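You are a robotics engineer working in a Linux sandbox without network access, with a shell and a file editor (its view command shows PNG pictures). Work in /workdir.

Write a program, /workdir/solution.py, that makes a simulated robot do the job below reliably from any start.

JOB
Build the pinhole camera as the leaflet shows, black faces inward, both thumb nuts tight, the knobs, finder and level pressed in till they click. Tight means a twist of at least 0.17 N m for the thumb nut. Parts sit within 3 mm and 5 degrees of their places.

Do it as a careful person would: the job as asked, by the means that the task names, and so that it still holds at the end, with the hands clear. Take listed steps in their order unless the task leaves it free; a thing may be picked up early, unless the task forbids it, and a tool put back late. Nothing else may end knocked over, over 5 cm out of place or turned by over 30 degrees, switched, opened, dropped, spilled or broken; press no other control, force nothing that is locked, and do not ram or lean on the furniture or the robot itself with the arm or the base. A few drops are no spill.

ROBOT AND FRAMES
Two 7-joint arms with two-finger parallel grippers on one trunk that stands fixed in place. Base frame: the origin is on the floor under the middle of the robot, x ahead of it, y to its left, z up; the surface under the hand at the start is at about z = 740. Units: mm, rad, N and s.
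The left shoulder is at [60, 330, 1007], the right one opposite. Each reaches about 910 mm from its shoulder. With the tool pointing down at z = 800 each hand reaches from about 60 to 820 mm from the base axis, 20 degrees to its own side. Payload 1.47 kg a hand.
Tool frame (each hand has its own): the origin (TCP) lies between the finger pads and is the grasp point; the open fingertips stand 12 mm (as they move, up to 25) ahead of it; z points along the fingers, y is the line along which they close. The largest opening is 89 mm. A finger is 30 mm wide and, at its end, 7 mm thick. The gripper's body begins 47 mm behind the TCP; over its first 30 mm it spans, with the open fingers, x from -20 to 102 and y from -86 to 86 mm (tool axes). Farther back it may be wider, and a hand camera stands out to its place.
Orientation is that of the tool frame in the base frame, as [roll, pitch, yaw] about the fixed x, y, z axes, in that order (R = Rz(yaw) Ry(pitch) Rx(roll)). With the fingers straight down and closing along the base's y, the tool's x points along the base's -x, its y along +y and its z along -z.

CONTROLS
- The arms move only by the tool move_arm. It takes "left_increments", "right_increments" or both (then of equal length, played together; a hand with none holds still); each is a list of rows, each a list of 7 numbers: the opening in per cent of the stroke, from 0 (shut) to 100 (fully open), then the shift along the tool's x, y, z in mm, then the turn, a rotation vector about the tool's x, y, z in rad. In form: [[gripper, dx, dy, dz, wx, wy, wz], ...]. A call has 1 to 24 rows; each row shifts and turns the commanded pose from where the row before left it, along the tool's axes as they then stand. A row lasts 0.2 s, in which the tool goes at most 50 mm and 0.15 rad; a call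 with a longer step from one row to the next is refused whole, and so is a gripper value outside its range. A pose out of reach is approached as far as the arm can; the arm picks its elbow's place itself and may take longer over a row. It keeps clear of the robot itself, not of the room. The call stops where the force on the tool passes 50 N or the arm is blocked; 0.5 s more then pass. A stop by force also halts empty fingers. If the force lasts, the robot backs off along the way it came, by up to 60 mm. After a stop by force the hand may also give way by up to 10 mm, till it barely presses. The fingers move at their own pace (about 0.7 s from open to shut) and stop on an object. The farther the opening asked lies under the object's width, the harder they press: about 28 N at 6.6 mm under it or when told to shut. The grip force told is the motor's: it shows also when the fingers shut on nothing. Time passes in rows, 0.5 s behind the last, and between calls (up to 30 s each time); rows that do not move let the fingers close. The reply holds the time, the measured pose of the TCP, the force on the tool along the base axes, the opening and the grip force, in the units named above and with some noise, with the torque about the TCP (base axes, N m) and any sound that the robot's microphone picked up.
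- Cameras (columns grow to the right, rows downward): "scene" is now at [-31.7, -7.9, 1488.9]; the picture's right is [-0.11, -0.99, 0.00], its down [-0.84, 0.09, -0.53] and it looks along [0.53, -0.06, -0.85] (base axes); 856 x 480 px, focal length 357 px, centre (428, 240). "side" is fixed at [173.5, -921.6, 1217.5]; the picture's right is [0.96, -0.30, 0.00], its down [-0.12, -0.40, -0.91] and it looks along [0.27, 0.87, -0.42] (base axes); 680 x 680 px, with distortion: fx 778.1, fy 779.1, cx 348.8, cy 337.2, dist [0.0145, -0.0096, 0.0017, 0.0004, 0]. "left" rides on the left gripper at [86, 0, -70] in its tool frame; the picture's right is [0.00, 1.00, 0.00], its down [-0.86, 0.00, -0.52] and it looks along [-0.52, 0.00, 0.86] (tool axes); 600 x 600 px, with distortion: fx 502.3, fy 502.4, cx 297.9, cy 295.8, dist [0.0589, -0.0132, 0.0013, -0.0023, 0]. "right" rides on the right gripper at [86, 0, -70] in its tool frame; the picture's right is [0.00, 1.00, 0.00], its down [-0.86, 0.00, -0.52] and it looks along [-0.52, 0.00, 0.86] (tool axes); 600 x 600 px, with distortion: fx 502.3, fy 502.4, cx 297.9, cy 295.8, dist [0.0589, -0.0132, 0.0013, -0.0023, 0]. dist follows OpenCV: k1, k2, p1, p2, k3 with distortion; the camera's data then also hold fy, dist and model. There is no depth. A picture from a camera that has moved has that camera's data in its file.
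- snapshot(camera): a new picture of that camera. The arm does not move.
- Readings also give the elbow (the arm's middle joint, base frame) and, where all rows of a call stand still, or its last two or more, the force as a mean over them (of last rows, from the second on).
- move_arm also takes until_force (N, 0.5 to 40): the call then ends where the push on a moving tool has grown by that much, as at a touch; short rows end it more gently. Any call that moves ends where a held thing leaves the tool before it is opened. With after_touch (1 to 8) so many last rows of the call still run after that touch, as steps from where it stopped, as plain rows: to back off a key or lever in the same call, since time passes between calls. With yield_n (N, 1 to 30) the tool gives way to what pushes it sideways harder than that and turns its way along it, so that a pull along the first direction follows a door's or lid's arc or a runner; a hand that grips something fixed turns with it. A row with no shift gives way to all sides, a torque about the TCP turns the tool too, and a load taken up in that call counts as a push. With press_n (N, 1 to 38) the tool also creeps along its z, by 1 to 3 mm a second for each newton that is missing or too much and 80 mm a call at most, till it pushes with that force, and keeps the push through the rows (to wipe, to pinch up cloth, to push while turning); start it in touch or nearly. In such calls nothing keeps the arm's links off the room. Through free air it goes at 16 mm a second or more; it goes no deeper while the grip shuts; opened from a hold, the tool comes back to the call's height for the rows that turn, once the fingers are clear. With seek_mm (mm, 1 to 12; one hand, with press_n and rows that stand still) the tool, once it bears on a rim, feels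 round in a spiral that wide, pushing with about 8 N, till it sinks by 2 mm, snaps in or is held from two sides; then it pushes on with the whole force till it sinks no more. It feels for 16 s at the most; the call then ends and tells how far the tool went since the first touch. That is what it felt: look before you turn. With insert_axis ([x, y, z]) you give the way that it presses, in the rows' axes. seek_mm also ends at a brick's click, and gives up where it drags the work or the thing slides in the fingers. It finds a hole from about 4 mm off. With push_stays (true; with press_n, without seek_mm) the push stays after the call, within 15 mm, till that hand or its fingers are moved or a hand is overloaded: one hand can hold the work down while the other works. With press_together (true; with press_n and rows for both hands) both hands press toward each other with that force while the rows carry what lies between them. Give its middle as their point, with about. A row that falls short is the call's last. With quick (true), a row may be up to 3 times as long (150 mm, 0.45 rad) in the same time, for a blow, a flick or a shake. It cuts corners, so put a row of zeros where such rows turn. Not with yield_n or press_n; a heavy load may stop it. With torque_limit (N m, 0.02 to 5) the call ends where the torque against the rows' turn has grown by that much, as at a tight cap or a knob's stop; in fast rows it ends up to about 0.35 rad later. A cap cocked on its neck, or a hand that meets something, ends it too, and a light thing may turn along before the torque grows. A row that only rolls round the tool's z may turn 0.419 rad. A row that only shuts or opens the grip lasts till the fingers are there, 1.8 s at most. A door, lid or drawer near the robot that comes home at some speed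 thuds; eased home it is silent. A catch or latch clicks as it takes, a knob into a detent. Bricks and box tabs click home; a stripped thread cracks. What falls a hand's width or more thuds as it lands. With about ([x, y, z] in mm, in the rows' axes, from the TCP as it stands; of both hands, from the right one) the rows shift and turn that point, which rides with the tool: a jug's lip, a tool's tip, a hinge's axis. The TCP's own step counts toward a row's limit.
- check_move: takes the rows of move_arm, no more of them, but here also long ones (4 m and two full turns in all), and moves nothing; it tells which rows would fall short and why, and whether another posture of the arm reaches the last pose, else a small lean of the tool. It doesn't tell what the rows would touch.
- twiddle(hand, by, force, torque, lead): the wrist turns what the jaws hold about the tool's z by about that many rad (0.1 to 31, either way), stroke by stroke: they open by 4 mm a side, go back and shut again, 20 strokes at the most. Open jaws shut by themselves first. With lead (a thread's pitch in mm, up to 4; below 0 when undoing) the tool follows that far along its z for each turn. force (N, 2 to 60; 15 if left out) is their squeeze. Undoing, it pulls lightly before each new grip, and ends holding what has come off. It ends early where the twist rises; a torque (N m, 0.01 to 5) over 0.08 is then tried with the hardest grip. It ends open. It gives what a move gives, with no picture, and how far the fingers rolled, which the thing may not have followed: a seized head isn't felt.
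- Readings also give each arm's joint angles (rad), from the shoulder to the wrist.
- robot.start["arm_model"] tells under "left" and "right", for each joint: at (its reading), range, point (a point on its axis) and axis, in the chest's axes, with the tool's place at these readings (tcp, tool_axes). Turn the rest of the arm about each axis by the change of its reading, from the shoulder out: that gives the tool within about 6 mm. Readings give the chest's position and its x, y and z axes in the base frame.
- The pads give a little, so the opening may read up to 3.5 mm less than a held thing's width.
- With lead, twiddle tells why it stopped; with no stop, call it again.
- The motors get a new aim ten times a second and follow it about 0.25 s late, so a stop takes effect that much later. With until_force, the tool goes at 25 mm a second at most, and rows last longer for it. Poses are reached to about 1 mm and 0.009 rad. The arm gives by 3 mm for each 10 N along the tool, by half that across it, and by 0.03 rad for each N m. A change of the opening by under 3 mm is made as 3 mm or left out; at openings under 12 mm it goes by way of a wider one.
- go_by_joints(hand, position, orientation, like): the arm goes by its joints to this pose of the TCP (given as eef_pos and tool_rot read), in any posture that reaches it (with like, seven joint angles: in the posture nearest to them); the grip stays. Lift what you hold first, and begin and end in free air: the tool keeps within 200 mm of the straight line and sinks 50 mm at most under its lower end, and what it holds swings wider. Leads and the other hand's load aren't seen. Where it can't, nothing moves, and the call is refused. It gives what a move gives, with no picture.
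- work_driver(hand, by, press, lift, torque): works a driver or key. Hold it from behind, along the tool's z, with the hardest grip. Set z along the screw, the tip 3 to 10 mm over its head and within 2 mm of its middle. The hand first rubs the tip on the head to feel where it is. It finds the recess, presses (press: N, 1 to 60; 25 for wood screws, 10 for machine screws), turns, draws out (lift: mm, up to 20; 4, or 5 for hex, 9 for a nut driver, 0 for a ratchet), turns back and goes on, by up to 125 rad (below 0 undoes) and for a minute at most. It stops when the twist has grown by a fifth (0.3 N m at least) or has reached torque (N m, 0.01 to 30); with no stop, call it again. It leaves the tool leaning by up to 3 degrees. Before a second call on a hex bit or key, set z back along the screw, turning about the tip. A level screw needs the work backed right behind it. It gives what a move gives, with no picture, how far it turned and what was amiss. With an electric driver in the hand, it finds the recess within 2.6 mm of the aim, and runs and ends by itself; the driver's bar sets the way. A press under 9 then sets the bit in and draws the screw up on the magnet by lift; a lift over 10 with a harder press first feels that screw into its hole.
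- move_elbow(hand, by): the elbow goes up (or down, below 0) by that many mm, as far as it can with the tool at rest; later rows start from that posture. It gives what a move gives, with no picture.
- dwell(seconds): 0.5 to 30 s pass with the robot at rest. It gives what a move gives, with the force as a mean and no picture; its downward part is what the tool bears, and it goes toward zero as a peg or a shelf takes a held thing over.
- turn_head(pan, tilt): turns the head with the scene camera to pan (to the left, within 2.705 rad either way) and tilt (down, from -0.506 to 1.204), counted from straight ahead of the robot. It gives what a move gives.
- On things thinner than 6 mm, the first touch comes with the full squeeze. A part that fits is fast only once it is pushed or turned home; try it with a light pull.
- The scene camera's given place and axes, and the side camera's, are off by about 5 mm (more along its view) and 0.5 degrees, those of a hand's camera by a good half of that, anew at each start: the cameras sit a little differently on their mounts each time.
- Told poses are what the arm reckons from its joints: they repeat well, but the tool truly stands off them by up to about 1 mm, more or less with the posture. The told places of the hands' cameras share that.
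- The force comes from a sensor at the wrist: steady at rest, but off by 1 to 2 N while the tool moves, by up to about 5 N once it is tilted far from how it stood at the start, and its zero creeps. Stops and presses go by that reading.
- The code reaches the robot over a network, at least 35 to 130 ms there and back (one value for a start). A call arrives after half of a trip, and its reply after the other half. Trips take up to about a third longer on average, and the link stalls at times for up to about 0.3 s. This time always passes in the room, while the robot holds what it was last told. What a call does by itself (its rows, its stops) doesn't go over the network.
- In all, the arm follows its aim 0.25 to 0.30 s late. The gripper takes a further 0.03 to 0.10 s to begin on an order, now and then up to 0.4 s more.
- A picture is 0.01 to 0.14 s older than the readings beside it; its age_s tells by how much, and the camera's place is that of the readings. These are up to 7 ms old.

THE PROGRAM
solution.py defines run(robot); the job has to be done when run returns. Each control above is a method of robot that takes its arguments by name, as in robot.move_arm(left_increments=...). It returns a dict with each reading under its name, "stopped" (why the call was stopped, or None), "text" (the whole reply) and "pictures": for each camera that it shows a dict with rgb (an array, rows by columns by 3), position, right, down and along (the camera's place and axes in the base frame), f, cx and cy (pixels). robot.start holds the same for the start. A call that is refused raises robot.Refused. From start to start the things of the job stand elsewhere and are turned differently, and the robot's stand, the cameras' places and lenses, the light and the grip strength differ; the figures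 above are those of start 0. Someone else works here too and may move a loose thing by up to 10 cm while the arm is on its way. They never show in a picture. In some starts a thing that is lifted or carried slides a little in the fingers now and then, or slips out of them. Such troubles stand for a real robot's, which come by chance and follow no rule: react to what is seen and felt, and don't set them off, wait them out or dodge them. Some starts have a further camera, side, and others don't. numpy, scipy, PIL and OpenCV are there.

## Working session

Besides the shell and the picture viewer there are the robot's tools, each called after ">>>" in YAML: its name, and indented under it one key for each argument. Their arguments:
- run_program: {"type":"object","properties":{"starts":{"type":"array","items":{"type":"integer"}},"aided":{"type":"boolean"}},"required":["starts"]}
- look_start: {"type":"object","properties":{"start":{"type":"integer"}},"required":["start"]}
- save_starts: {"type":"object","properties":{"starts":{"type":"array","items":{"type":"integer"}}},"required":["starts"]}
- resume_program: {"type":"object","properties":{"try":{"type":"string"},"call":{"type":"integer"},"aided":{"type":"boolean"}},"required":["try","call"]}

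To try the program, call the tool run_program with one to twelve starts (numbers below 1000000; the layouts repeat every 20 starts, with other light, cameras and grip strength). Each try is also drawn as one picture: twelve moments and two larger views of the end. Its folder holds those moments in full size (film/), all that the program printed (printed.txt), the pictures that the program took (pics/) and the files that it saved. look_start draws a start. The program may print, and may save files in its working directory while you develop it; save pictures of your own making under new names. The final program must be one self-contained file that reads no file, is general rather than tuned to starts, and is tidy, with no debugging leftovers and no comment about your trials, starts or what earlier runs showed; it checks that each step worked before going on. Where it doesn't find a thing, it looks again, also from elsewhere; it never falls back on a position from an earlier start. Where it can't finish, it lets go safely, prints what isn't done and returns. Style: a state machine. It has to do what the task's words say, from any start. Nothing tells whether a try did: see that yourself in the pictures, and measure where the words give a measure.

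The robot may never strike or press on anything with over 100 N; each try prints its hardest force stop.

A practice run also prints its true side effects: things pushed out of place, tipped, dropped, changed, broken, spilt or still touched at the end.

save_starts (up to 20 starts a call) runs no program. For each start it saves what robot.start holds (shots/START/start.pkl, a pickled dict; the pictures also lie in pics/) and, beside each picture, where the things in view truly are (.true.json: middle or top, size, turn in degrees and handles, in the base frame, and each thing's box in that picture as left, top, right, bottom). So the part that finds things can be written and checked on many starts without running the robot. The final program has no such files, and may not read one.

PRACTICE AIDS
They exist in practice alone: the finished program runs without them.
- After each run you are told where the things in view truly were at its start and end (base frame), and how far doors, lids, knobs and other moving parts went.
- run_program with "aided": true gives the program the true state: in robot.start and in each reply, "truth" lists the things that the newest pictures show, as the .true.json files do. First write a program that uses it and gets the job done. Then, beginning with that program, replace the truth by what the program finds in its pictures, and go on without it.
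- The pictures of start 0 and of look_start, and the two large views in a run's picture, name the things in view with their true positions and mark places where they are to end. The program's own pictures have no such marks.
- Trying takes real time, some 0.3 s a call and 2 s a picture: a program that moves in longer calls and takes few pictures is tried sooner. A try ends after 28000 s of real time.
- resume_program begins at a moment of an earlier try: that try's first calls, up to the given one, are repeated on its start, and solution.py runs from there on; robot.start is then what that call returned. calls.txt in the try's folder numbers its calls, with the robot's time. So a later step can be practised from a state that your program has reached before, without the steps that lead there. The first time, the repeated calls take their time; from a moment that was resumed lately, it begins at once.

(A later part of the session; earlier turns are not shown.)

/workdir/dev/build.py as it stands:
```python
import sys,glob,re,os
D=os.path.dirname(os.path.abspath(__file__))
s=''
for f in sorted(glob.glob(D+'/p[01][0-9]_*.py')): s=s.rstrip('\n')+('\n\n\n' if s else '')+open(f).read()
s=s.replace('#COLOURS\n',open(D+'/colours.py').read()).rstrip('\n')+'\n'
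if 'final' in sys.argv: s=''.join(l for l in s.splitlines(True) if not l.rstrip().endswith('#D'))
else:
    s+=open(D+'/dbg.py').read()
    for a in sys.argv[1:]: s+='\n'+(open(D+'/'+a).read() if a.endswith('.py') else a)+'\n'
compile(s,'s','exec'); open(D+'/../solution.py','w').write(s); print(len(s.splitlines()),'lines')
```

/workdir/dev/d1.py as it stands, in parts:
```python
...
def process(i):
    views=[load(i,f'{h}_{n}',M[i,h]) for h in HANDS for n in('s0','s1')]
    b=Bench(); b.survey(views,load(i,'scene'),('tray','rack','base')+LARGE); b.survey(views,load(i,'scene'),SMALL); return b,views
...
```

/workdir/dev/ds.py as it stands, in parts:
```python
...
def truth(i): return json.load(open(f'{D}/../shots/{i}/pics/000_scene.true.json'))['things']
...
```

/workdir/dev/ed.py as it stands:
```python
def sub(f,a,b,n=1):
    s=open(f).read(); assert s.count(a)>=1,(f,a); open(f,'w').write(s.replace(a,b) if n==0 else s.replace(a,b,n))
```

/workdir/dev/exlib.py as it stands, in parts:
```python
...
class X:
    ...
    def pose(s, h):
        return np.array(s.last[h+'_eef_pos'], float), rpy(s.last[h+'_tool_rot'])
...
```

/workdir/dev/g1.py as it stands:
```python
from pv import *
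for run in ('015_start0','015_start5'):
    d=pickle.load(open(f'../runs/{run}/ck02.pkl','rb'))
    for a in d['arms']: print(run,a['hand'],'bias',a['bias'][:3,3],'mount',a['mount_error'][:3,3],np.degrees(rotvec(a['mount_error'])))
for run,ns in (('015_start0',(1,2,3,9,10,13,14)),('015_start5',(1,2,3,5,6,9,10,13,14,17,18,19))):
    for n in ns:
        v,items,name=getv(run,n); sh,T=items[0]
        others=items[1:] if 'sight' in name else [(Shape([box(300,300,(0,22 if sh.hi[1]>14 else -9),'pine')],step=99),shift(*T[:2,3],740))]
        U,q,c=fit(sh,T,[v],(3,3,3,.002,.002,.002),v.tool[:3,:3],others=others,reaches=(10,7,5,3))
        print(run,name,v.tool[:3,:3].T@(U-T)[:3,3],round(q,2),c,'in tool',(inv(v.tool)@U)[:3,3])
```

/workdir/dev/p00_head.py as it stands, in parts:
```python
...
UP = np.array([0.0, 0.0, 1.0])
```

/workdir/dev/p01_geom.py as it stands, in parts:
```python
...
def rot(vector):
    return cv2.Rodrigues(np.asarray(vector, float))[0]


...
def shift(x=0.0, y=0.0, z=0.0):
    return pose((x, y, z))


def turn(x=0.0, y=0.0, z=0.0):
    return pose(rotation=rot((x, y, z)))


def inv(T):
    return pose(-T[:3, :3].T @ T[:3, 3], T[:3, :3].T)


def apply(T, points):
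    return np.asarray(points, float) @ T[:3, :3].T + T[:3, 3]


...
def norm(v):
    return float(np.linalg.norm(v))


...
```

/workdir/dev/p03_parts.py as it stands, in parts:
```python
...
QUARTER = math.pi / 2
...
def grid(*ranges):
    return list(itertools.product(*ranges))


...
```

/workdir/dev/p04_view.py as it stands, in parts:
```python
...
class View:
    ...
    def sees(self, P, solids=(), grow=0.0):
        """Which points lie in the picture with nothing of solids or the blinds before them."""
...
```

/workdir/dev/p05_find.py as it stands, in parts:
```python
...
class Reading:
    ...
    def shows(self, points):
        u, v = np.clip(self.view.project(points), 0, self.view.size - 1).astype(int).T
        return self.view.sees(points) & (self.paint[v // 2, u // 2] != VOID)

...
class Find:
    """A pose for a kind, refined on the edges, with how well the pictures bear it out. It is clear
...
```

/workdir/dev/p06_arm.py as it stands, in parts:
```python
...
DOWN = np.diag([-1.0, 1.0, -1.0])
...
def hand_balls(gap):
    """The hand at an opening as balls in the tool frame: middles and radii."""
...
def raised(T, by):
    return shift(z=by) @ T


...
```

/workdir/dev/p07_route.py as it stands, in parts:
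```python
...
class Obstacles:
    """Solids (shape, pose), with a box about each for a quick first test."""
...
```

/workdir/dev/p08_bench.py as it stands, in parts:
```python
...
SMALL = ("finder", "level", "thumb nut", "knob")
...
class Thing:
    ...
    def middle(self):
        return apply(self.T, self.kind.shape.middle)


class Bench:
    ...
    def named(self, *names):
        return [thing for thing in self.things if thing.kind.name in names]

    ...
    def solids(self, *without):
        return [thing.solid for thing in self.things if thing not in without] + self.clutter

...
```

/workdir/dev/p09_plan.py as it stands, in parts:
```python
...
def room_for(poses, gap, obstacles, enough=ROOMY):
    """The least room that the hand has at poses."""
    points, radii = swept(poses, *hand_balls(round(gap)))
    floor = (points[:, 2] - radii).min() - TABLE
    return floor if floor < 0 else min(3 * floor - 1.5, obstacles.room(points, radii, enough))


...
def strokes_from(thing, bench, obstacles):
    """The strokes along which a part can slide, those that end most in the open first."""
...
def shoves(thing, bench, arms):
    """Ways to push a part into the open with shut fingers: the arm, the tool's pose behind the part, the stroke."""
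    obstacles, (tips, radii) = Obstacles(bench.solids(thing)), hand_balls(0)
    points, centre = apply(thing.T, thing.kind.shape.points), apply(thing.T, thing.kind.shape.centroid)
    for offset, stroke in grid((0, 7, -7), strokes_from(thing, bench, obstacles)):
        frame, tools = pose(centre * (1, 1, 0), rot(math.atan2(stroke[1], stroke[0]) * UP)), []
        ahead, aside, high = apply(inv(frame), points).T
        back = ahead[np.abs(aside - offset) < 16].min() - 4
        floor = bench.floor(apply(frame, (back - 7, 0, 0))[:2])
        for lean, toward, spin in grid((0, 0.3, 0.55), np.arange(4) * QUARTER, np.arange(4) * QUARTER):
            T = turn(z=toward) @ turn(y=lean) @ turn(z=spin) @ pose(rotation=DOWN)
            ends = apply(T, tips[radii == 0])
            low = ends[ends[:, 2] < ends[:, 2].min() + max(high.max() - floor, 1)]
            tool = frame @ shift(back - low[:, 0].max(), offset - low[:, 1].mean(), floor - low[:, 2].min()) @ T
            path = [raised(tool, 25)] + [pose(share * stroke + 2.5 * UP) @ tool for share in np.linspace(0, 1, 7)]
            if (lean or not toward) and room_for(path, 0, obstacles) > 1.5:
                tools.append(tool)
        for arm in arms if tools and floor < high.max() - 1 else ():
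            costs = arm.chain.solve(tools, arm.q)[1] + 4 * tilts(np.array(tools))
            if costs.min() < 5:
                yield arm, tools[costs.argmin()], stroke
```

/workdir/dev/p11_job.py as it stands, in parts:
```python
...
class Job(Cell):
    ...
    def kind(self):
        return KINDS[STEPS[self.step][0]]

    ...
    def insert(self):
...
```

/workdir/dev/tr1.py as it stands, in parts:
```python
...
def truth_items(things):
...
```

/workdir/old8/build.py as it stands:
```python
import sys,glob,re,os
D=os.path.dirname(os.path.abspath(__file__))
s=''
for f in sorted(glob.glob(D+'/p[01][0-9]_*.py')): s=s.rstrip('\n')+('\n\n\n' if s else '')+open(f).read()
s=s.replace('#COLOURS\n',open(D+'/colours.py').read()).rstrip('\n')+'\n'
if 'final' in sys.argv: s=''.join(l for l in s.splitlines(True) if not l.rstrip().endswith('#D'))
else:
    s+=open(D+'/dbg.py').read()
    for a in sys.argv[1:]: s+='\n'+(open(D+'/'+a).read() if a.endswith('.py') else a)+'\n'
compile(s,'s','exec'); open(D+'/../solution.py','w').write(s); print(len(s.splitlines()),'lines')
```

View /workdir/v/a.png

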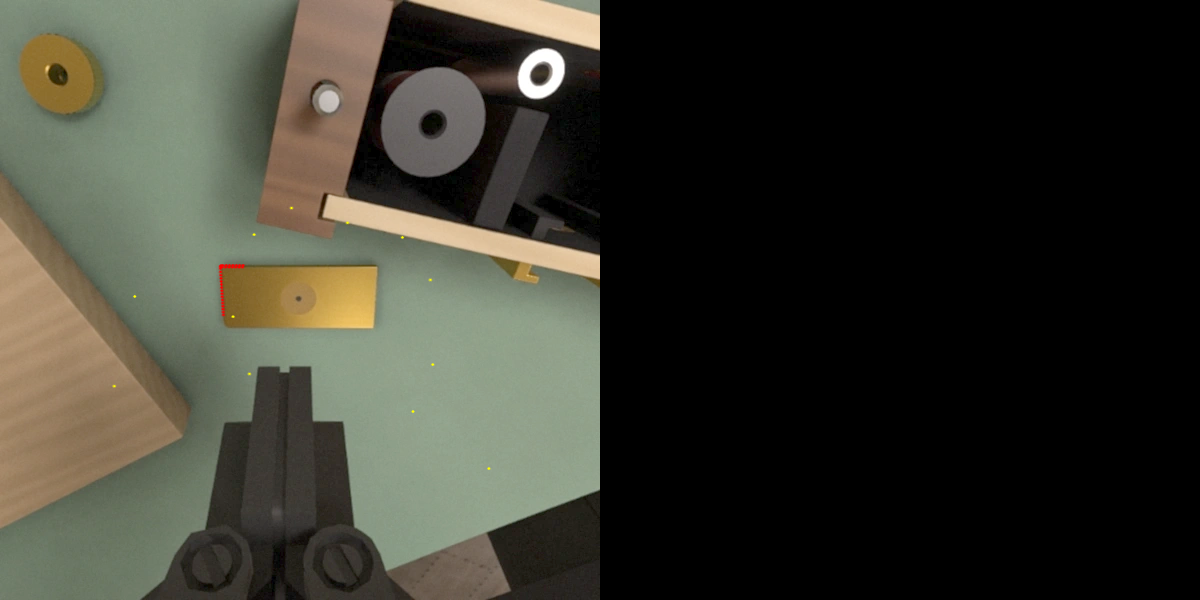

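```bash
cd /workdir/dev; export OMP_NUM_THREADS=1; cat > /tmp/g3.py <<'E'
import sys; sys.path.insert(0,'/workdir/dev')
import os; os.chdir('/workdir/dev')
from d1 import *
import lib0
_iv=Find.in_view
def iv(self,rs):
    r=_iv(self,rs)
    if r<0.9: print('   in_view',self.kind.name,self.middle.round(),round(r,2),round(self.merit,2),[ (round(float(x.view.sees(apply(self.T,self.kind.shape.points[::5])).mean()),2),round(float(x.shows(apply(self.T,self.kind.shape.points[::5])).mean()),2)) for x in rs])
    return r
Find.in_view=iv
for i in (20,24):
    b,views=process(i)
    print([(t.kind.name,t.middle.round()) for t in b.things if t.kind.name in SMALL])
    print([(k.name,[T[:3,3].round() for T in Ts][:1]) for k,Ts in truth_items(truth(i)) if k.name in SMALL])
E
python /tmp/g3.py 2>&1 | cut -c1-400
cat > /tmp/g2.py <<'E'
import sys; sys.path.insert(0,'/tmp')
from g1 import *
run,step,n='038_start105',16,160
j=ck(run,step); b=j.bench; v,items=gv(run,n); T=items[0][1]
th=min(b.named(j.kind.name),key=lambda t:norm(t.T[:3,3]-T[:3,3])); th.T=T; th.slotted=False; th.sure=True
ob=Obstacles(b.solids(th)); thing=th; bench=b; obstacles=ob; tips,radii=hand_balls(0)
points, centre = apply(thing.T, thing.kind.shape.points), apply(thing.T, thing.kind.shape.centroid)
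for offset, stroke in grid((0, 7, -7), strokes_from(thing, bench, obstacles)):
        if norm(stroke)>40: continue
        frame, tools = pose(centre * (1, 1, 0), rot(math.atan2(stroke[1], stroke[0]) * UP)), []
        ahead, aside, high = apply(inv(frame), points).T
        back = ahead[np.abs(aside - offset) < 16].min() - 4
        floor = bench.floor(apply(frame, (back - 7, 0, 0))[:2]); rs=[]
        for lean, toward, spin in grid((0, 0.3, 0.55,0.8), np.arange(4) * QUARTER, np.arange(4) * QUARTER):
            T = turn(z=toward) @ turn(y=lean) @ turn(z=spin) @ pose(rotation=DOWN)
            ends = apply(T, tips[radii == 0])
            low = ends[ends[:, 2] < ends[:, 2].min() + max(high.max() - floor, 1)]
            tool = frame @ shift(back - low[:, 0].max(), offset - low[:, 1].mean(), floor - low[:, 2].min()) @ T
            path = [raised(tool, 25)] + [pose(share * stroke + 2.5 * UP) @ tool for share in np.linspace(0, 1, 7)]
            rs.append((round(room_for(path,0,obstacles),1),lean,round(toward,1),round(spin,1)))
        print(offset,stroke[:2].round(),floor,max(rs))
E
python /tmp/g2.py -q | cut -c1-200
```

```text
   in_view thumb nut [767. 271. 753.] 0.81 0.84 [(0.95, 0.77), (1.0, 0.73), (0.0, 0.0), (0.0, 0.0)]
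   in_view knob [ 781. -582.  752.] 0.36 1.34 [(0.0, 0.0), (0.0, 0.0), (0.64, 0.36), (0.0, 0.0)]
[('finder', array([ 321., -232.,  756.])), ('level', array([ 594., -320.,  749.])), ('thumb nut', array([351., -80., 747.])), ('thumb nut', array([500.,  12., 747.])), ('knob', array([300., -95., 752.])), ('knob', array([ 247., -198.,  749.]))]
[('thumb nut', [array([501.,  12., 740.])]), ('thumb nut', [array([351., -80., 740.])])]
   in_view tray [930. 368. 781.] 0.03 0.87 [(0.0, 0.0), (0.03, 0.03), (0.0, 0.0), (0.0, 0.0)]
   in_view end block [817. 348. 775.] 0.32 0.9 [(0.0, 0.0), (0.32, 0.32), (0.0, 0.0), (0.0, 0.0)]
   in_view thumb nut [810. 362. 752.] 0.27 1.22 [(0.0, 0.0), (0.56, 0.27), (0.0, 0.0), (0.0, 0.0)]
   in_view thumb nut [840. 325. 752.] 0.08 1.08 [(0.0, 0.0), (0.47, 0.08), (0.0, 0.0), (0.0, 0.0)]
   in_view thumb nut [818. 322. 752.] 0.23 0.7 [(0.0, 0.0), (1.0, 0.23), (0.0, 0.0), (0.0, 0.0)]
[('finder', array([ 485., -181.,  756.])), ('level', array([ 381., -471.,  749.])), ('thumb nut', array([ 392., -296.,  752.])), ('thumb nut', array([374., -83., 747.])), ('knob', array([ 540., -500.,  752.])), ('knob', array([298., -97., 749.]))]
[('thumb nut', [array([373., -83., 740.])])]
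0 [-35.   0.] 832.0 (5.0, 0.8, np.float64(0.0), np.float64(4.7))
0 [-34.  -9.] 740.0 (np.float64(-5.5), 0.8, np.float64(4.7), np.float64(3.1))
0 [-34.   9.] 740.0 (np.float64(-5.5), 0.8, np.float64(4.7), np.float64(3.1))
0 [-30. -17.] 740.0 (np.float64(-5.5), 0.8, np.float64(4.7), np.float64(3.1))
0 [-30.  17.] 740.0 (np.float64(-5.5), 0.8, np.float64(4.7), np.float64(3.1))
0 [-25.  25.] 740.0 (np.float64(-5.5), 0.8, np.float64(4.7), np.float64(3.1))
0 [-25. -25.] 740.0 (np.float64(-5.5), 0.8, np.float64(4.7), np.float64(3.1))
0 [-17.  30.] 740.0 (np.float64(-5.5), 0.8, np.float64(4.7), np.float64(3.1))
0 [-18. -30.] 740.0 (np.float64(-5.5), 0.8, np.float64(4.7), np.float64(3.1))
0 [-9. 34.] 740.0 (np.float64(-5.5), 0.8, np.float64(4.7), np.float64(3.1))
0 [ -9. -34.] 740.0 (-4.6, 0.55, np.float64(4.7), np.float64(3.1))
0 [ 0. 35.] 740.0 (-2.9, 0.8, np.float64(1.6), np.float64(0.0))
7 [-35.   0.] 832.0 (5.0, 0.8, np.float64(0.0), np.float64(4.7))
7 [-34.  -9.] 740.0 (np.float64(-5.5), 0.8, np.float64(4.7), np.float64(3.1))
7 [-34.   9.] 740.0 (np.float64(-5.5), 0.8, np.float64(4.7), np.float64(3.1))
7 [-30. -17.] 740.0 (np.float64(-5.5), 0.8, np.float64(4.7), np.float64(3.1))
7 [-30.  17.] 740.0 (np.float64(-5.5), 0.8, np.float64(4.7), np.float64(3.1))
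7 [-25.  25.] 740.0 (np.float64(-5.5), 0.8, np.float64(4.7), np.float64(3.1))
7 [-25. -25.] 740.0 (np.float64(-5.5), 0.8, np.float64(4.7), np.float64(3.1))
7 [-17.  30.] 740.0 (np.float64(-5.5), 0.8, np.float64(4.7), np.float64(3.1))
7 [-18. -30.] 740.0 (np.float64(-5.5), 0.8, np.float64(4.7), np.float64(3.1))
7 [-9. 34.] 740.0 (-3.7, 0.55, np.float64(1.6), np.float64(3.1))
7 [ -9. -34.] 740.0 (np.float64(-5.5), 0.8, np.float64(4.7), np.float64(3.1))
7 [ 0. 35.] 740.0 (0.5, 0.55, np.float64(1.6), np.float64(4.7))
-7 [-35.   0.] 832.0 (5.0, 0.8, np.float64(0.0), np.float64(4.7))
-7 [-34.  -9.] 740.0 (np.float64(-5.5), 0.8, np.float64(4.7), np.float64(3.1))
-7 [-34.   9.] 740.0 (np.float64(-5.5), 0.8, np.float64(4.7), np.float64(3.1))
-7 [-30. -17.] 740.0 (np.float64(-5.5), 0.8, np.float64(4.7), np.float64(3.1))
-7 [-30.  17.] 740.0 (np.float64(-5.5), 0.8, np.float64(4.7), np.float64(3.1))
-7 [-25.  25.] 740.0 (np.float64(-5.5), 0.8, np.float64(4.7), np.float64(3.1))
-7 [-25. -25.] 740.0 (np.float64(-5.5), 0.8, np.float64(4.7), np.float64(3.1))
-7 [-17.  30.] 740.0 (np.float64(-5.5), 0.8, np.float64(4.7), np.float64(3.1))
-7 [-18. -30.] 740.0 (-3.8, 0.55, np.float64(4.7), np.float64(0.0))
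-7 [-9. 34.] 740.0 (np.float64(-5.5), 0.8, np.float64(4.7), np.float64(3.1))
-7 [ -9. -34.] 740.0 (-0.5, 0.55, np.float64(4.7), np.float64(3.1))
-7 [ 0. 35.] 740.0 (np.float64(-5.5), 0.8, np.float64(4.7), np.float64(3.1))
```

```bash
cd /workdir/dev; export OMP_NUM_THREADS=1; python - <<'E'
from ed import sub
sub('p09_plan.py','''grid((0, 7, -7), strokes_from''','''grid((0, 6, -6, 12, -12), strokes_from''')
sub('p09_plan.py','''            if (lean or not toward) and room_for(path, 0, obstacles) > 1.5:''','''            if (lean or not toward) and np.ptp(low[:, 1]) > 2 * abs(offset) and room_for(path, 0, obstacles) > 1.5:''')
E
python build.py;  python /tmp/g1.py -q 2>&1 | tail -20 | cut -c1-250; cat /tmp/s11.py
```

```text
3035 lines
038_start103 [477.06  74.02 741.21] [-0. -1. -0.]  shove(r 31 deg [-25.  25.] 5+0s) Hr19.7/0-41>19.7/49-0
038_start105 [381.17 184.29 749.46] [-1. -0.  0.]  shove(l 17 deg [ 0. 35.] 42+10s) shove(l 31 deg [34.  9.] 41+1s) NOSHOVE(44+2s)
import sys; sys.path.insert(0,'/workdir/dev'); sys.path.insert(0,'/tmp')
from s8 import *
rng=np.random.default_rng(int(sys.argv[2]))
j=ck(sys.argv[1],0); b=j.bench; cases=[]
for step in range(19):
    j.step=step; kind=j.kind; seat=(b.base.T@STEPS[step][1])[:3,3]
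    th=min(b.named(kind.name),key=lambda t:norm(t.middle-seat)); home=th.middle
    lying=[r for r in kind.rests if abs(r[2,2])<0.9 or kind.name in SMALL+('top plate',)]
    for _ in range(1 if step<8 else 2):
        while True:
            rest=lying[rng.integers(len(lying))]
            R=rot(rng.uniform(0,6.28)*UP)@rest; s=rng.choice([0,rng.uniform(),rng.uniform(),1]); p=(home+(seat-home)*s)[:2]+rng.normal(0,40,2)
            T=pose((*(p-(R@kind.shape.middle)[:2]),b.floor(p)+kind.shape.lowest(R)),R); P=apply(T,kind.shape.points)
            if (b.floor(P[:,:2])==b.floor(p)).all() and Obstacles(b.solids(th)).room(P[P[:,2]>P[:,2].min()+1.5],np.zeros((P[:,2]>P[:,2].min()+1.5).sum()))>0.5: break
        th.T=T; th.slotted=False; th.sure=True; t=time.time(); r=chain(j,th)
        print(step,kind.name,'up',np.round(R[2],1),'[%d %d %d]'%(*p,b.floor(p)),r,'%.0fs'%(time.time()-t),flush=True); cases.append((step,T,r))
        if th not in b.things: b.things.append(th)
    b.things.remove(th); b.build(step)
pickle.dump(cases,open(f'/tmp/drops_{sys.argv[1]}.pkl','wb'))
```

```bash
cd /workdir/dev; export OMP_NUM_THREADS=1; python - <<'E'
from ed import sub
sub('p09_plan.py','''    for offset, stroke in grid((0, 6, -6, 12, -12), strokes_from(thing, bench, obstacles)):''','''    for stroke, offset in grid(strokes_from(thing, bench, obstacles), (0, 6, -6, 12, -12)):''')
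E
python build.py;  python /tmp/g1.py -q 2>&1 | tail -20 | cut -c1-250; cat dbg.py
```

```text
3035 lines
038_start103 [477.06  74.02 741.21] [-0. -1. -0.]  shove(r 31 deg [-25.  25.] 5+0s) Hr19.7/0-41>19.7/49-0
038_start105 [381.17 184.29 749.46] [-1. -0.  0.]  shove(l 17 deg [ 0. 35.] 41+10s) shove(l 31 deg [34.  9.] 40+3s) NOSHOVE(42+2s)


# ---- development only
import pickle, time, os, traceback, re
_LOG=open('log.txt','a'); _N=[0,0,0.0]; _T0=time.time()
def _f(a):
    if isinstance(a,(float,np.floating)): return f'{a:.2f}'
    if isinstance(a,np.ndarray): return '['+' '.join(f'{x:.1f}' for x in a.ravel())+']'
    if isinstance(a,(list,tuple)): return '('+' '.join(map(_f,a))+')'
    return str(a)
def note(*a):
    if isinstance(a[0],str) and a[0]=='==': a=a+(f'call {_N[0]} t {_N[2]:.0f} real {time.time()-_T0:.0f}',)
    print(*map(_f,a),file=_LOG,flush=True)
def show(tag,view,items,thing=None):
    if thing is not None:
        ok=items; f=ok or _JOB[0].bench.doubt; items=[(f.kind.shape,f.T)]
        note(tag,thing.kind.name,'moved' if ok else 'NOT FOUND',f.middle-thing.middle,apart(f.T,thing.T)[1]*57.3,'zz',f.T[2,2],'merit',f.merit,f.purity,f.support,f.halo)
    _N[1]+=1
    d=dict({k:v for k,v in view.__dict__.items() if k not in('tones','ridges')},blinds=[],rgb=cv2.imencode('.webp',view.rgb[...,::-1],[cv2.IMWRITE_WEBP_QUALITY,95])[1])
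    d['gap']=view.blinds[0][0].boxes[3,1,1]*2-17 if view.blinds else 0
    pickle.dump((d,[((sh.solids,sh.discs,sh.lines,sh.step),T) for sh,T in items]),open(f'v{_N[1]:03d}_{tag}.pkl','wb'))
    note('pic',f'v{_N[1]:03d}_{tag}')
class _Proxy:
    def __init__(self,r): self.r=r; self.start=r.start; self.Refused=r.Refused
    def __getattr__(self,name):
        f=getattr(self.r,name)
        def g(**k):
            _N[0]+=1
            r=f(**k)
            if 'time' in r: _N[2]=r['time']
            if r.get('stopped'): note('STOPPED',name,r['stopped'])
            for key in r:
                if 'sound' in key or 'hear' in key: note('SOUND',key,r[key])
            x={k:r[k] for k in r if not re.search("eef_pos|tool_rot|ft_force|mean force|moment|finger_gap|gripper_force|joint|elbow|chest|head pan|^time|^text|^pictures|^stopped|heard|truth",k)}
            if x and name not in("snapshot","check_move") and (name!="move_arm" or "seek_mm" in k or "torque_limit" in k): note("TEXT",x)
            return r
        return g
VERBOSE=True
def checkpoint(job):
    if _N[0]==0 and RESUME: return
    b=job.bench; _JOB[0]=job
    d=dict(things=[(t.kind.name,t.T,t.slotted) for t in b.things],clutter=[(sh.hi[0],T) for sh,T in b.clutter],table=b.table,built=b.built,slack=job.slack,
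        arms=[{k:v for k,v in a.__dict__.items() if k not in('rig','chain','load')} for a in job.arms],start=_START)
    pickle.dump(d,open(f'ck{job.step:02d}.pkl','wb')); note('CHECKPOINT step',job.step,STEPS[job.step][0],'call',_N[0])
def restore(robot,path):
    d=pickle.load(open(path,'rb')); now=robot.start; robot.start=d['start']; job=Job(robot); b=job.bench
    _START.update(d['start'])
    for n,T,s in d['things']: b.things.append(Thing(KINDS.get(n,PROP),T)); b.things[-1].slotted=s
    b.clutter=[(Shape([cyl(2*r,(0,100),'print')],step=30),T) for r,T in d['clutter']]; b.table=d['table']; [b.build(s) for s in d['built']]; job.surveyed=True; job.slack=d.get('slack',[]); _JOB[0]=job
    for a,x in zip(job.arms,d['arms']): a.__dict__.update(x)
    return job
_START={}; _JOB=[None]
RESUME=None
FORCE=lambda job: False
DROPS=[]
_carry=Job.carry
def carry(self):
    if self.step in DROPS:
        DROPS.remove(self.step); arm=self.arm; rng=np.random.default_rng(_N[0])
        goal=cleared(self.over_target(0),arm.balls(),self.obstacles()); a=arm.aim
        p=a[:3,3]+(goal[:3,3]-a[:3,3])*rng.uniform(0.15,0.7)
        self.travel(arm,cleared(pose(p,rot(rng.normal(0,0.08,3))@a[:3,:3]),arm.balls(),self.obstacles()))
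        note('DEVDROP',self.kind.name,arm.T[:3,3]); arm.load=None; arm.set_gap(arm.gap+12); arm.set_gap(0)
        raise Trouble('dropped on purpose')
    return _carry(self)
Job.carry=carry
STRESS=None
def run(robot):
    robot=_Proxy(robot)
    if STRESS:
        k=int(os.environ.get('K',0) or abs(hash(tuple(robot.start['left_eef_pos'])))); note('cwd',os.getcwd())
        m=re.search(r'start(\d+)',os.getcwd()); DROPS[:]=STRESS.get(int(m.group(1))) if m and int(m.group(1)) in STRESS else list(STRESS.values())[k%len(STRESS)]; note('DROPS',list(DROPS))
    try:
        if RESUME:
            job=restore(robot,RESUME); job.run(job.choose)
        else:
            _START.update({k:robot.start[k] for k in robot.start.keys() if k not in('pictures','truth')})
            _START['pictures']={h:{k:(np.zeros((2,2,3),np.uint8) if k=='rgb' else robot.start['pictures'][h][k]) for k in robot.start['pictures'][h].keys()} for h in HANDS}
            _JOB[0]=job=Job(robot); job.run(job.survey)
    except Exception:
        note('CRASH',traceback.format_exc()); print('CRASH')
```

```bash
cd /workdir/dev; python build.py "STRESS={107:[0,8,16],108:[2,10,17],109:[4,11,18],110:[6,12,16],111:[5,9,14],112:[3,13,17],113:[7,10,15],114:[1,9,18]}"
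```

```text
3037 lines
```

>>> run_program:
  starts: [107,108,109,110,111,112,113,114]

```text
start 107: the program ran to its end; ended at 1728 s after 978 calls; force stops 0; side effects: none; picture: runs/039_start107/film.png
truly, at the start (base frame, mm): camera base middle [450.0, 171.0, 790.0], turned 2.0 degrees; end block middle [440.0, 14.0, 775.0], turned 150.0 degrees; light baffle middle [397.0, 501.0, 778.0], turned 4.0 degrees; film roller middle [430.0, -210.0, 790.0], turned -90.0 degrees; end block middle [340.0, -167.0, 775.0], turned 106.0 degrees; light baffle middle [403.0, 422.0, 778.0], turned 4.0 degrees; film roller middle [430.0, -270.0, 790.0], turned -90.0 degrees; film roll middle [639.0, 284.0, 772.0], turned 142.0 degrees; empty spool middle [411.0, 312.0, 794.0], turned -86.0 degrees; front panel middle [342.0, 338.0, 749.0], turned -84.0 degrees; window panel middle [555.0, 468.0, 779.0], turned -86.0 degrees; pinhole plate middle [490.0, 318.0, 778.0], turned -86.0 degrees; sliding shutter middle [564.0, 323.0, 792.0], turned -86.0 degrees; top plate middle [572.0, -175.0, 772.0], turned -90.0 degrees; thumb nut middle [674.0, 89.0, 747.0], turned 130.0 degrees; thumb nut middle [653.0, -8.0, 747.0], turned 81.0 degrees
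truly, at the end (base frame, mm): camera base middle [453.0, 182.0, 790.0], turned 3.0 degrees; end block middle [373.0, 178.0, 789.0], turned -176.0 degrees; light baffle middle [484.0, 178.0, 788.0], turned 4.0 degrees; film roller middle [421.0, 196.0, 786.0], turned 140.0 degrees; end block middle [533.0, 186.0, 789.0], turned 4.0 degrees; light baffle middle [423.0, 174.0, 788.0], turned 3.0 degrees; film roller middle [483.0, 200.0, 786.0], turned -57.0 degrees; film roll middle [400.0, 179.0, 786.0], turned 20.0 degrees; empty spool middle [506.0, 185.0, 786.0], turned -84.0 degrees; front panel middle [455.0, 157.0, 789.0], turned 3.0 degrees; window panel middle [451.0, 207.0, 789.0], turned -177.0 degrees; pinhole plate middle [454.0, 162.0, 788.0], turned -177.0 degrees; sliding shutter middle [455.0, 152.0, 802.0], turned 3.0 degrees; top plate middle [453.0, 182.0, 828.0], turned 3.0 degrees; thumb nut middle [373.0, 178.0, 839.0], turned -145.0 degrees; thumb nut middle [533.0, 186.0, 839.0], turned -178.0 degrees
carry: dropped on purpose
carry: dropped on purpose
carry: dropped on purpose
The camera is built.

start 108: the program ran to its end; ended at 1430 s after 712 calls; force stops 0; side effects: none; picture: runs/039_start108/film.png
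truly, at the start (base frame, mm): camera base middle [362.0, -24.0, 790.0], turned 0.0 degrees; end block middle [590.0, 74.0, 775.0], turned -21.0 degrees; light baffle middle [340.0, 449.0, 778.0], turned -19.0 degrees; film roller middle [380.0, -260.0, 790.0], turned -90.0 degrees; end block middle [401.0, 101.0, 775.0], turned 142.0 degrees; light baffle middle [314.0, 373.0, 778.0], turned -19.0 degrees; film roller middle [380.0, -320.0, 790.0], turned -90.0 degrees; film roll middle [527.0, -45.0, 772.0], turned 151.0 degrees; empty spool middle [279.0, 269.0, 794.0], turned -109.0 degrees; front panel middle [644.0, 417.0, 749.0], turned 115.0 degrees; window panel middle [472.0, 357.0, 779.0], turned -109.0 degrees; pinhole plate middle [354.0, 244.0, 778.0], turned -109.0 degrees; sliding shutter middle [424.0, 220.0, 792.0], turned -109.0 degrees; top plate middle [522.0, -225.0, 772.0], turned -90.0 degrees; thumb nut middle [514.0, 45.0, 747.0], turned 15.0 degrees; thumb nut middle [248.0, -166.0, 747.0], turned -150.0 degrees
truly, at the end (base frame, mm): camera base middle [364.0, -30.0, 790.0], turned -7.0 degrees; end block middle [443.0, -40.0, 789.0], turned -7.0 degrees; light baffle middle [394.0, -40.0, 788.0], turned 173.0 degrees; film roller middle [335.0, -11.0, 786.0], turned -84.0 degrees; end block middle [284.0, -21.0, 789.0], turned 172.0 degrees; light baffle middle [332.0, -33.0, 788.0], turned -7.0 degrees; film roller middle [396.0, -18.0, 786.0], turned -66.0 degrees; film roll middle [311.0, -23.0, 786.0], turned 66.0 degrees; empty spool middle [417.0, -36.0, 786.0], turned -164.0 degrees; front panel middle [361.0, -55.0, 789.0], turned -7.0 degrees; window panel middle [367.0, -6.0, 789.0], turned 173.0 degrees; pinhole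 plate middle [362.0, -50.0, 788.0], turned -7.0 degrees; sliding shutter middle [424.0, 219.0, 792.0], turned -109.0 degrees; top plate middle [363.0, -30.0, 828.0], turned -7.0 degrees; thumb nut middle [443.0, -40.0, 839.0], turned 102.0 degrees; thumb nut middle [284.0, -21.0, 839.0], turned 34.0 degrees
carry: dropped on purpose
carry: dropped on purpose
carry: the part has slipped out of the fingers
shove: no way to take the knob
shove: no way to take the knob
shove: no way to take the knob
shove: no way to take the knob
Not done: knob, knob, level, finder, shutter

start 109: the program ran to its end; ended at 1581 s after 931 calls; force stops 0; side effects: none; picture: runs/039_start109/film.png
truly, at the start (base frame, mm): camera base middle [541.0, -52.0, 790.0], turned 81.0 degrees; end block middle [669.0, -234.0, 775.0], turned -142.0 degrees; light baffle middle [337.0, 308.0, 778.0], turned 6.0 degrees; film roller middle [430.0, -410.0, 790.0], turned -90.0 degrees; end block middle [399.0, -59.0, 775.0], turned 61.0 degrees; light baffle middle [346.0, 228.0, 778.0], turned 6.0 degrees; film roller middle [430.0, -470.0, 790.0], turned -90.0 degrees; film roll middle [684.0, -130.0, 772.0], turned -33.0 degrees; empty spool middle [358.0, 119.0, 794.0], turned -84.0 degrees; front panel middle [626.0, 216.0, 749.0], turned 75.0 degrees; window panel middle [496.0, 280.0, 779.0], turned -84.0 degrees; pinhole plate middle [437.0, 127.0, 778.0], turned -84.0 degrees; sliding shutter middle [511.0, 135.0, 792.0], turned -84.0 degrees; top plate middle [572.0, -375.0, 772.0], turned -90.0 degrees; thumb nut middle [414.0, -234.0, 747.0], turned 38.0 degrees; thumb nut middle [465.0, -345.0, 765.0], turned -105.0 degrees
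truly, at the end (base frame, mm): camera base middle [537.0, -52.0, 790.0], turned 77.0 degrees; end block middle [554.0, 26.0, 789.0], turned 79.0 degrees; light baffle middle [550.0, -23.0, 788.0], turned -103.0 degrees; film roller middle [514.0, -79.0, 786.0], turned -86.0 degrees; end block middle [519.0, -130.0, 789.0], turned -103.0 degrees; light baffle middle [536.0, -84.0, 788.0], turned 77.0 degrees; film roller middle [528.0, -18.0, 786.0], turned -75.0 degrees; film roll middle [525.0, -104.0, 786.0], turned 22.0 degrees; empty spool middle [548.0, 0.0, 786.0], turned -83.0 degrees; front panel middle [562.0, -57.0, 789.0], turned 77.0 degrees; window panel middle [513.0, -47.0, 789.0], turned -103.0 degrees; pinhole plate middle [557.0, -57.0, 788.0], turned -103.0 degrees; sliding shutter middle [567.0, -58.0, 802.0], turned -103.0 degrees; top plate middle [537.0, -52.0, 828.0], turned 77.0 degrees; thumb nut middle [519.0, -130.0, 839.0], turned -50.0 degrees; thumb nut middle [554.0, 26.0, 839.0], turned 11.0 degrees
carry: dropped on purpose
carry: dropped on purpose
carry: the part has slipped out of the fingers
carry: dropped on purpose
The camera is built.

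start 110: the program ran to its end; ended at 1742 s after 1020 calls; force stops 0; side effects: none; picture: runs/039_start110/film.png
truly, at the start (base frame, mm): camera base middle [461.0, 34.0, 790.0], turned -76.0 degrees; end block middle [637.0, 39.0, 775.0], turned 178.0 degrees; light baffle middle [461.0, 456.0, 778.0], turned 4.0 degrees; film roller middle [487.0, -286.0, 790.0], turned -87.0 degrees; end block middle [638.0, 159.0, 775.0], turned 164.0 degrees; light baffle middle [466.0, 376.0, 778.0], turned 4.0 degrees; film roller middle [490.0, -346.0, 790.0], turned -87.0 degrees; film roll middle [356.0, 215.0, 772.0], turned -109.0 degrees; empty spool middle [473.0, 267.0, 794.0], turned -86.0 degrees; front panel middle [349.0, 321.0, 775.0], turned -119.0 degrees; window panel middle [619.0, 421.0, 779.0], turned -86.0 degrees; pinhole plate middle [552.0, 272.0, 778.0], turned -86.0 degrees; sliding shutter middle [626.0, 276.0, 792.0], turned -86.0 degrees; top plate middle [627.0, -243.0, 772.0], turned -87.0 degrees; thumb nut middle [294.0, -123.0, 747.0], turned 126.0 degrees; thumb nut middle [554.0, -198.0, 765.0], turned 4.0 degrees
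truly, at the end (base frame, mm): camera base middle [459.0, 34.0, 790.0], turned -81.0 degrees; end block middle [472.0, -45.0, 789.0], turned -80.0 degrees; light baffle middle [458.0, 3.0, 788.0], turned -81.0 degrees; film roller middle [470.0, 67.0, 786.0], turned -99.0 degrees; end block middle [447.0, 113.0, 789.0], turned 100.0 degrees; light baffle middle [448.0, 64.0, 788.0], turned -81.0 degrees; film roller middle [480.0, 6.0, 786.0], turned -30.0 degrees; film roll middle [451.0, 87.0, 786.0], turned 47.0 degrees; empty spool middle [468.0, -18.0, 786.0], turned -125.0 degrees; front panel middle [435.0, 30.0, 789.0], turned -81.0 degrees; window panel middle [484.0, 38.0, 789.0], turned 99.0 degrees; pinhole plate middle [441.0, 30.0, 788.0], turned -81.0 degrees; sliding shutter middle [430.0, 29.0, 802.0], turned -81.0 degrees; top plate middle [459.0, 35.0, 828.0], turned -81.0 degrees; thumb nut middle [447.0, 113.0, 839.0], turned 13.0 degrees; thumb nut middle [472.0, -45.0, 839.0], turned 139.0 degrees
carry: the part has slipped out of the fingers
carry: the part has slipped out of the fingers
grip: the part has slipped out of the fingers
grip: the part has slipped out of the fingers
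carry: dropped on purpose
carry: dropped on purpose
carry: dropped on purpose
inspect: the level isn't where it was seen
The camera is built.

start 111: the program ran to its end; ended at 1564 s after 894 calls; force stops 0; side effects: none; picture: runs/039_start111/film.png
truly, at the start (base frame, mm): camera base middle [454.0, 28.0, 790.0], turned 165.0 degrees; end block middle [641.0, 111.0, 775.0], turned 75.0 degrees; light baffle middle [498.0, 450.0, 778.0], turned 6.0 degrees; film roller middle [429.0, -265.0, 790.0], turned -93.0 degrees; end block middle [714.0, -167.0, 775.0], turned -42.0 degrees; light baffle middle [506.0, 370.0, 778.0], turned 6.0 degrees; film roller middle [426.0, -325.0, 790.0], turned -93.0 degrees; film roll middle [634.0, -23.0, 772.0], turned 46.0 degrees; empty spool middle [518.0, 261.0, 794.0], turned -84.0 degrees; front panel middle [374.0, 191.0, 749.0], turned -114.0 degrees; window panel middle [657.0, 422.0, 779.0], turned -84.0 degrees; pinhole plate middle [597.0, 269.0, 778.0], turned -84.0 degrees; sliding shutter middle [671.0, 277.0, 792.0], turned -84.0 degrees; top plate middle [572.0, -237.0, 772.0], turned -93.0 degrees; thumb nut middle [386.0, -233.0, 747.0], turned -118.0 degrees; thumb nut middle [491.0, -329.0, 765.0], turned 95.0 degrees
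truly, at the end (base frame, mm): camera base middle [454.0, 27.0, 790.0], turned 163.0 degrees; end block middle [531.0, 5.0, 789.0], turned -17.0 degrees; light baffle middle [427.0, 42.0, 788.0], turned -17.0 degrees; film roller middle [479.0, 4.0, 786.0], turned -83.0 degrees; end block middle [378.0, 51.0, 789.0], turned 163.0 degrees; light baffle middle [486.0, 25.0, 788.0], turned -18.0 degrees; film roller middle [420.0, 21.0, 786.0], turned -71.0 degrees; film roll middle [505.0, 12.0, 786.0], turned -47.0 degrees; empty spool middle [404.0, 42.0, 786.0], turned -173.0 degrees; front panel middle [462.0, 52.0, 789.0], turned 163.0 degrees; window panel middle [447.0, 4.0, 789.0], turned -17.0 degrees; pinhole plate middle [461.0, 47.0, 788.0], turned 163.0 degrees; sliding shutter middle [464.0, 56.0, 802.0], turned 163.0 degrees; top plate middle [455.0, 27.0, 828.0], turned 163.0 degrees; thumb nut middle [531.0, 4.0, 839.0], turned 34.0 degrees; thumb nut middle [378.0, 50.0, 839.0], turned -97.0 degrees
carry: dropped on purpose
carry: dropped on purpose
approach: the pinhole plate isn't seen before the fingers
carry: dropped on purpose
The camera is built.

start 112: the program ran to its end; ended at 1064 s after 677 calls; force stops 0; side effects: none; picture: runs/039_start112/film.png
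truly, at the start (base frame, mm): camera base middle [483.0, -54.0, 790.0], turned -161.0 degrees; end block middle [638.0, -66.0, 775.0], turned 162.0 degrees; light baffle middle [472.0, 410.0, 778.0], turned 7.0 degrees; film roller middle [480.0, -310.0, 790.0], turned -90.0 degrees; end block middle [420.0, 68.0, 775.0], turned -152.0 degrees; light baffle middle [482.0, 330.0, 778.0], turned 7.0 degrees; film roller middle [480.0, -370.0, 790.0], turned -90.0 degrees; film roll middle [349.0, 146.0, 772.0], turned 88.0 degrees; empty spool middle [496.0, 221.0, 794.0], turned -83.0 degrees; front panel middle [567.0, 82.0, 749.0], turned 152.0 degrees; window panel middle [631.0, 385.0, 779.0], turned -83.0 degrees; pinhole plate middle [575.0, 232.0, 778.0], turned -83.0 degrees; sliding shutter middle [649.0, 241.0, 792.0], turned -83.0 degrees; top plate middle [622.0, -275.0, 772.0], turned -90.0 degrees; thumb nut middle [529.0, -373.0, 765.0], turned -12.0 degrees; thumb nut middle [688.0, -6.0, 747.0], turned 79.0 degrees
truly, at the end (base frame, mm): camera base middle [482.0, -54.0, 790.0], turned -163.0 degrees; end block middle [559.0, -30.0, 789.0], turned 16.0 degrees; light baffle middle [451.0, -57.0, 788.0], turned -163.0 degrees; film roller middle [517.0, -60.0, 786.0], turned -75.0 degrees; end block middle [406.0, -78.0, 789.0], turned -163.0 degrees; light baffle middle [510.0, -39.0, 788.0], turned -162.0 degrees; film roller middle [458.0, -78.0, 786.0], turned -58.0 degrees; film roll middle [533.0, -38.0, 786.0], turned -44.0 degrees; empty spool middle [432.0, -70.0, 786.0], turned -135.0 degrees; front panel middle [476.0, -30.0, 789.0], turned -163.0 degrees; window panel middle [490.0, -78.0, 789.0], turned 17.0 degrees; pinhole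 plate middle [478.0, -35.0, 788.0], turned -163.0 degrees; sliding shutter middle [649.0, 241.0, 792.0], turned -83.0 degrees; top plate middle [482.0, -54.0, 828.0], turned -163.0 degrees; thumb nut middle [396.0, -189.0, 752.0], turned -63.0 degrees; thumb nut middle [559.0, -30.0, 839.0], turned -136.0 degrees
carry: dropped on purpose
carry: dropped on purpose
shove: no way to take the thumb nut
shove: no way to take the thumb nut
search: no thumb nut is found
search: no thumb nut is found
search: no thumb nut is found
search: no thumb nut is found
Not done: thumb nut, knob, knob, level, finder, shutter, tightening a thumb nut

start 113: the program ran to its end; ended at 1778 s after 1000 calls; force stops 0; side effects: none; picture: runs/039_start113/film.png
truly, at the start (base frame, mm): camera base middle [493.0, -57.0, 790.0], turned -91.0 degrees; end block middle [341.0, -60.0, 775.0], turned 174.0 degrees; light baffle middle [451.0, 383.0, 778.0], turned -4.0 degrees; film roller middle [432.0, -355.0, 790.0], turned -86.0 degrees; end block middle [655.0, 76.0, 775.0], turned 143.0 degrees; light baffle middle [445.0, 303.0, 778.0], turned -4.0 degrees; film roller middle [437.0, -415.0, 790.0], turned -86.0 degrees; film roll middle [371.0, 281.0, 772.0], turned 132.0 degrees; empty spool middle [438.0, 194.0, 794.0], turned -94.0 degrees; front panel middle [353.0, 428.0, 749.0], turned -87.0 degrees; window panel middle [603.0, 327.0, 779.0], turned -94.0 degrees; pinhole plate middle [517.0, 188.0, 778.0], turned -94.0 degrees; sliding shutter middle [591.0, 183.0, 792.0], turned -94.0 degrees; top plate middle [571.0, -310.0, 772.0], turned -86.0 degrees; thumb nut middle [372.0, -477.0, 747.0], turned 28.0 degrees; thumb nut middle [590.0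, -125.0, 747.0], turned 134.0 degrees
truly, at the end (base frame, mm): camera base middle [500.0, -58.0, 790.0], turned -96.0 degrees; end block middle [493.0, -138.0, 789.0], turned -95.0 degrees; light baffle middle [490.0, -88.0, 788.0], turned -95.0 degrees; film roller middle [519.0, -29.0, 786.0], turned -68.0 degrees; end block middle [508.0, 21.0, 789.0], turned 85.0 degrees; light baffle middle [497.0, -27.0, 788.0], turned -95.0 degrees; film roller middle [513.0, -90.0, 786.0], turned -50.0 degrees; film roll middle [505.0, -5.0, 786.0], turned 33.0 degrees; empty spool middle [495.0, -111.0, 786.0], turned -115.0 degrees; front panel middle [475.0, -56.0, 789.0], turned -96.0 degrees; window panel middle [525.0, -61.0, 789.0], turned 85.0 degrees; pinhole plate middle [480.0, -57.0, 788.0], turned 85.0 degrees; sliding shutter middle [470.0, -55.0, 802.0], turned -96.0 degrees; top plate middle [500.0, -58.0, 828.0], turned -95.0 degrees; thumb nut middle [492.0, -138.0, 839.0], turned 161.0 degrees; thumb nut middle [508.0, 22.0, 839.0], turned -17.0 degrees
carry: dropped on purpose
carry: dropped on purpose
carry: dropped on purpose
The camera is built.

start 114: the program ran to its end; ended at 1975 s after 1194 calls; force stops 0; side effects: none; picture: runs/039_start114/film.png
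truly, at the start (base frame, mm): camera base middle [286.0, -178.0, 790.0], turned -97.0 degrees; end block middle [380.0, 12.0, 775.0], turned 98.0 degrees; light baffle middle [363.0, 361.0, 778.0], turned -1.0 degrees; film roller middle [385.0, -360.0, 790.0], turned -90.0 degrees; end block middle [615.0, 54.0, 775.0], turned 45.0 degrees; light baffle middle [361.0, 281.0, 778.0], turned -1.0 degrees; film roller middle [386.0, -420.0, 790.0], turned -90.0 degrees; film roll middle [276.0, 223.0, 772.0], turned -74.0 degrees; empty spool middle [359.0, 171.0, 794.0], turned -91.0 degrees; front panel middle [601.0, 226.0, 775.0], turned -114.0 degrees; window panel middle [517.0, 312.0, 779.0], turned -91.0 degrees; pinhole plate middle [438.0, 169.0, 778.0], turned -91.0 degrees; sliding shutter middle [512.0, 167.0, 792.0], turned -91.0 degrees; top plate middle [527.0, -325.0, 772.0], turned -90.0 degrees; thumb nut middle [389.0, -107.0, 747.0], turned 146.0 degrees; thumb nut middle [324.0, -497.0, 747.0], turned 54.0 degrees
truly, at the end (base frame, mm): camera base middle [286.0, -175.0, 790.0], turned -98.0 degrees; end block middle [297.0, -96.0, 789.0], turned 81.0 degrees; light baffle middle [274.0, -205.0, 788.0], turned -98.0 degrees; film roller middle [305.0, -147.0, 786.0], turned -60.0 degrees; end block middle [274.0, -254.0, 789.0], turned -98.0 degrees; light baffle middle [283.0, -144.0, 788.0], turned 82.0 degrees; film roller middle [297.0, -208.0, 786.0], turned 28.0 degrees; film roll middle [293.0, -123.0, 786.0], turned 158.0 degrees; empty spool middle [278.0, -227.0, 786.0], turned -73.0 degrees; front panel middle [260.0, -171.0, 789.0], turned -98.0 degrees; window panel middle [310.0, -178.0, 789.0], turned 82.0 degrees;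 pinhole plate middle [265.0, -172.0, 788.0], turned -98.0 degrees; sliding shutter middle [255.0, -170.0, 802.0], turned -98.0 degrees; top plate middle [285.0, -175.0, 828.0], turned -98.0 degrees; thumb nut middle [297.0, -96.0, 839.0], turned -85.0 degrees; thumb nut middle [274.0, -254.0, 839.0], turned -144.0 degrees
carry: dropped on purpose
inspect: the roller isn't where it was seen
inspect: the roller isn't where it was seen
grip: the part has slipped out of the fingers
grip: the part has slipped out of the fingers
grip: the grip missed
carry: dropped on purpose
draw_out: the window panel sticks half way
carry: dropped on purpose
carry: the part has slipped out of the fingers
approach: the shutter doesn't lie as it did
grip: the grip missed
The camera is built.
```

```bash
cd /workdir/dev; cat ls.sh lg.sh st.sh; ./ls.sh 039_start108 14 170 '^(load|loose|base|lead|pic)' | head -90
```

```text
#!/bin/bash
# ls.sh run step [width]: log of one step, compact
awk -v s="$2" '/^CHECKPOINT/{on=($3==s)} on' /workdir/runs/$1/log.txt | grep -v '^== ' | grep -Ev "${4:-^$}" | sed 's/^STOPPED move_arm stopped in row.*changed by as much.*/stop/; s/^pic v0*\([0-9]*\).*/#\1/; s/^CHECKPOINT/CK/' | cut -c1-${3:-150} | tr '\n' '|'; echo
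#!/bin/bash
# lg.sh rundir [from-step]: compact log
awk -v s="${2:-0}" '/^CHECKPOINT/{on=($3>=s)} on||s==0||/TROUBLE|CRASH|Error/' /workdir/runs/$1/log.txt | grep -v '^== ' | sed 's/^STOPPED move_arm stopped in row.*changed by as much.*/stop/; s/^pic v0*\([0-9]*\).*/#\1/; s/^CHECKPOINT/\nCK/' | cut -c1-${3:-230} | tr '\n' '|' | sed 's/||/\n/g'; echo
#!/bin/bash
# per-step retries and verify supports
for r in "$@"; do echo -n "$r: "; awk '/^CHECKPOINT/{if(n!="")printf "%s%s r%d %s| ",n,s,r,v; n=substr($4,1,4); r=0; v=""; s=""} /^retry/{r++} /^plan.*STAGE/{s=s"S"} /^verify/{v=$(NF-1)} /^TROUBLE|^CRASH/{s=s"!"} END{printf "%s%s r%d %s\n",n,s,r,v}' /workdir/runs/$r/log.txt; done
CK step 14 knob call 640|stop|held down right 34.38 [-0.9 0.6 1.7] [1.0 -0.8 11.7]|STOPPED twiddle the twist at the wrist rose to the torque asked for|TEXT {'right_still pressing with': 10, 'fingers rolled': 0.716, 'strokes': 2}|CK step 14 knob call 655|stop|held down left 34.38 [0.1 -0.8 1.8] [-4.8 2.8 8.1]|STOPPED twiddle the twist at the wrist rose to the torque asked for|TEXT {'left_still pressing with': 10, 'fingers rolled': 0.192, 'strokes': 2}|CK step 14 knob call 671|leaning 0.75 0.76 (0.65 0.03)|inspect knob moved [-1.3 2.4 -0.0] 2.76 zz 0.00 merit 1.67 0.92 0.75 -0.89|plan knob  right 9.39 tip [3.6 0.0 9.8] tilts 29.97 60.00 gap 40.40 early 4.00|approach knob moved [0.5 -0.2 0.0] 0.81 zz 0.00 merit 1.65 0.94 0.71 -0.96|gap 23.40 24.40 [0.5 0.7 0.2]|STOPPED move_arm stopped in row 14 (right hand): the held thing left the tool; the commanded pose is now the measured one|SOUND heard thud|TROUBLE carry the part has slipped out of the fingers|seek knob [332.6 -90.8 752.2] -0.00 1.62 0.97 0.70|leaning 0.73 0.74 (0.82 0.04)|inspect knob moved [-0.4 0.1 0.0] 0.57 zz 0.00 merit 1.50 0.90 0.73 -0.18|TROUBLE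 shove no way to take the knob|leaning 0.72 0.73 (1.07 0.05)|inspect knob moved [-0.0 -0.4 -0.0] 0.04 zz 0.00 merit 1.50 0.90 0.72 -0.20|TROUBLE shove no way to take the knob|leaning 0.73 0.74 (0.86 0.04)|inspect knob moved [-0.0 0.3 -0.0] 0.08 zz 0.00 merit 1.54 0.92 0.73 -0.22|TROUBLE shove no way to take the knob|leaning 0.72 0.72 (0.40 0.05)|inspect knob moved [-0.0 -0.1 -0.0] 0.04 zz 0.00 merit 1.48 0.91 0.72 -0.14|TROUBLE shove no way to take the knob|
```

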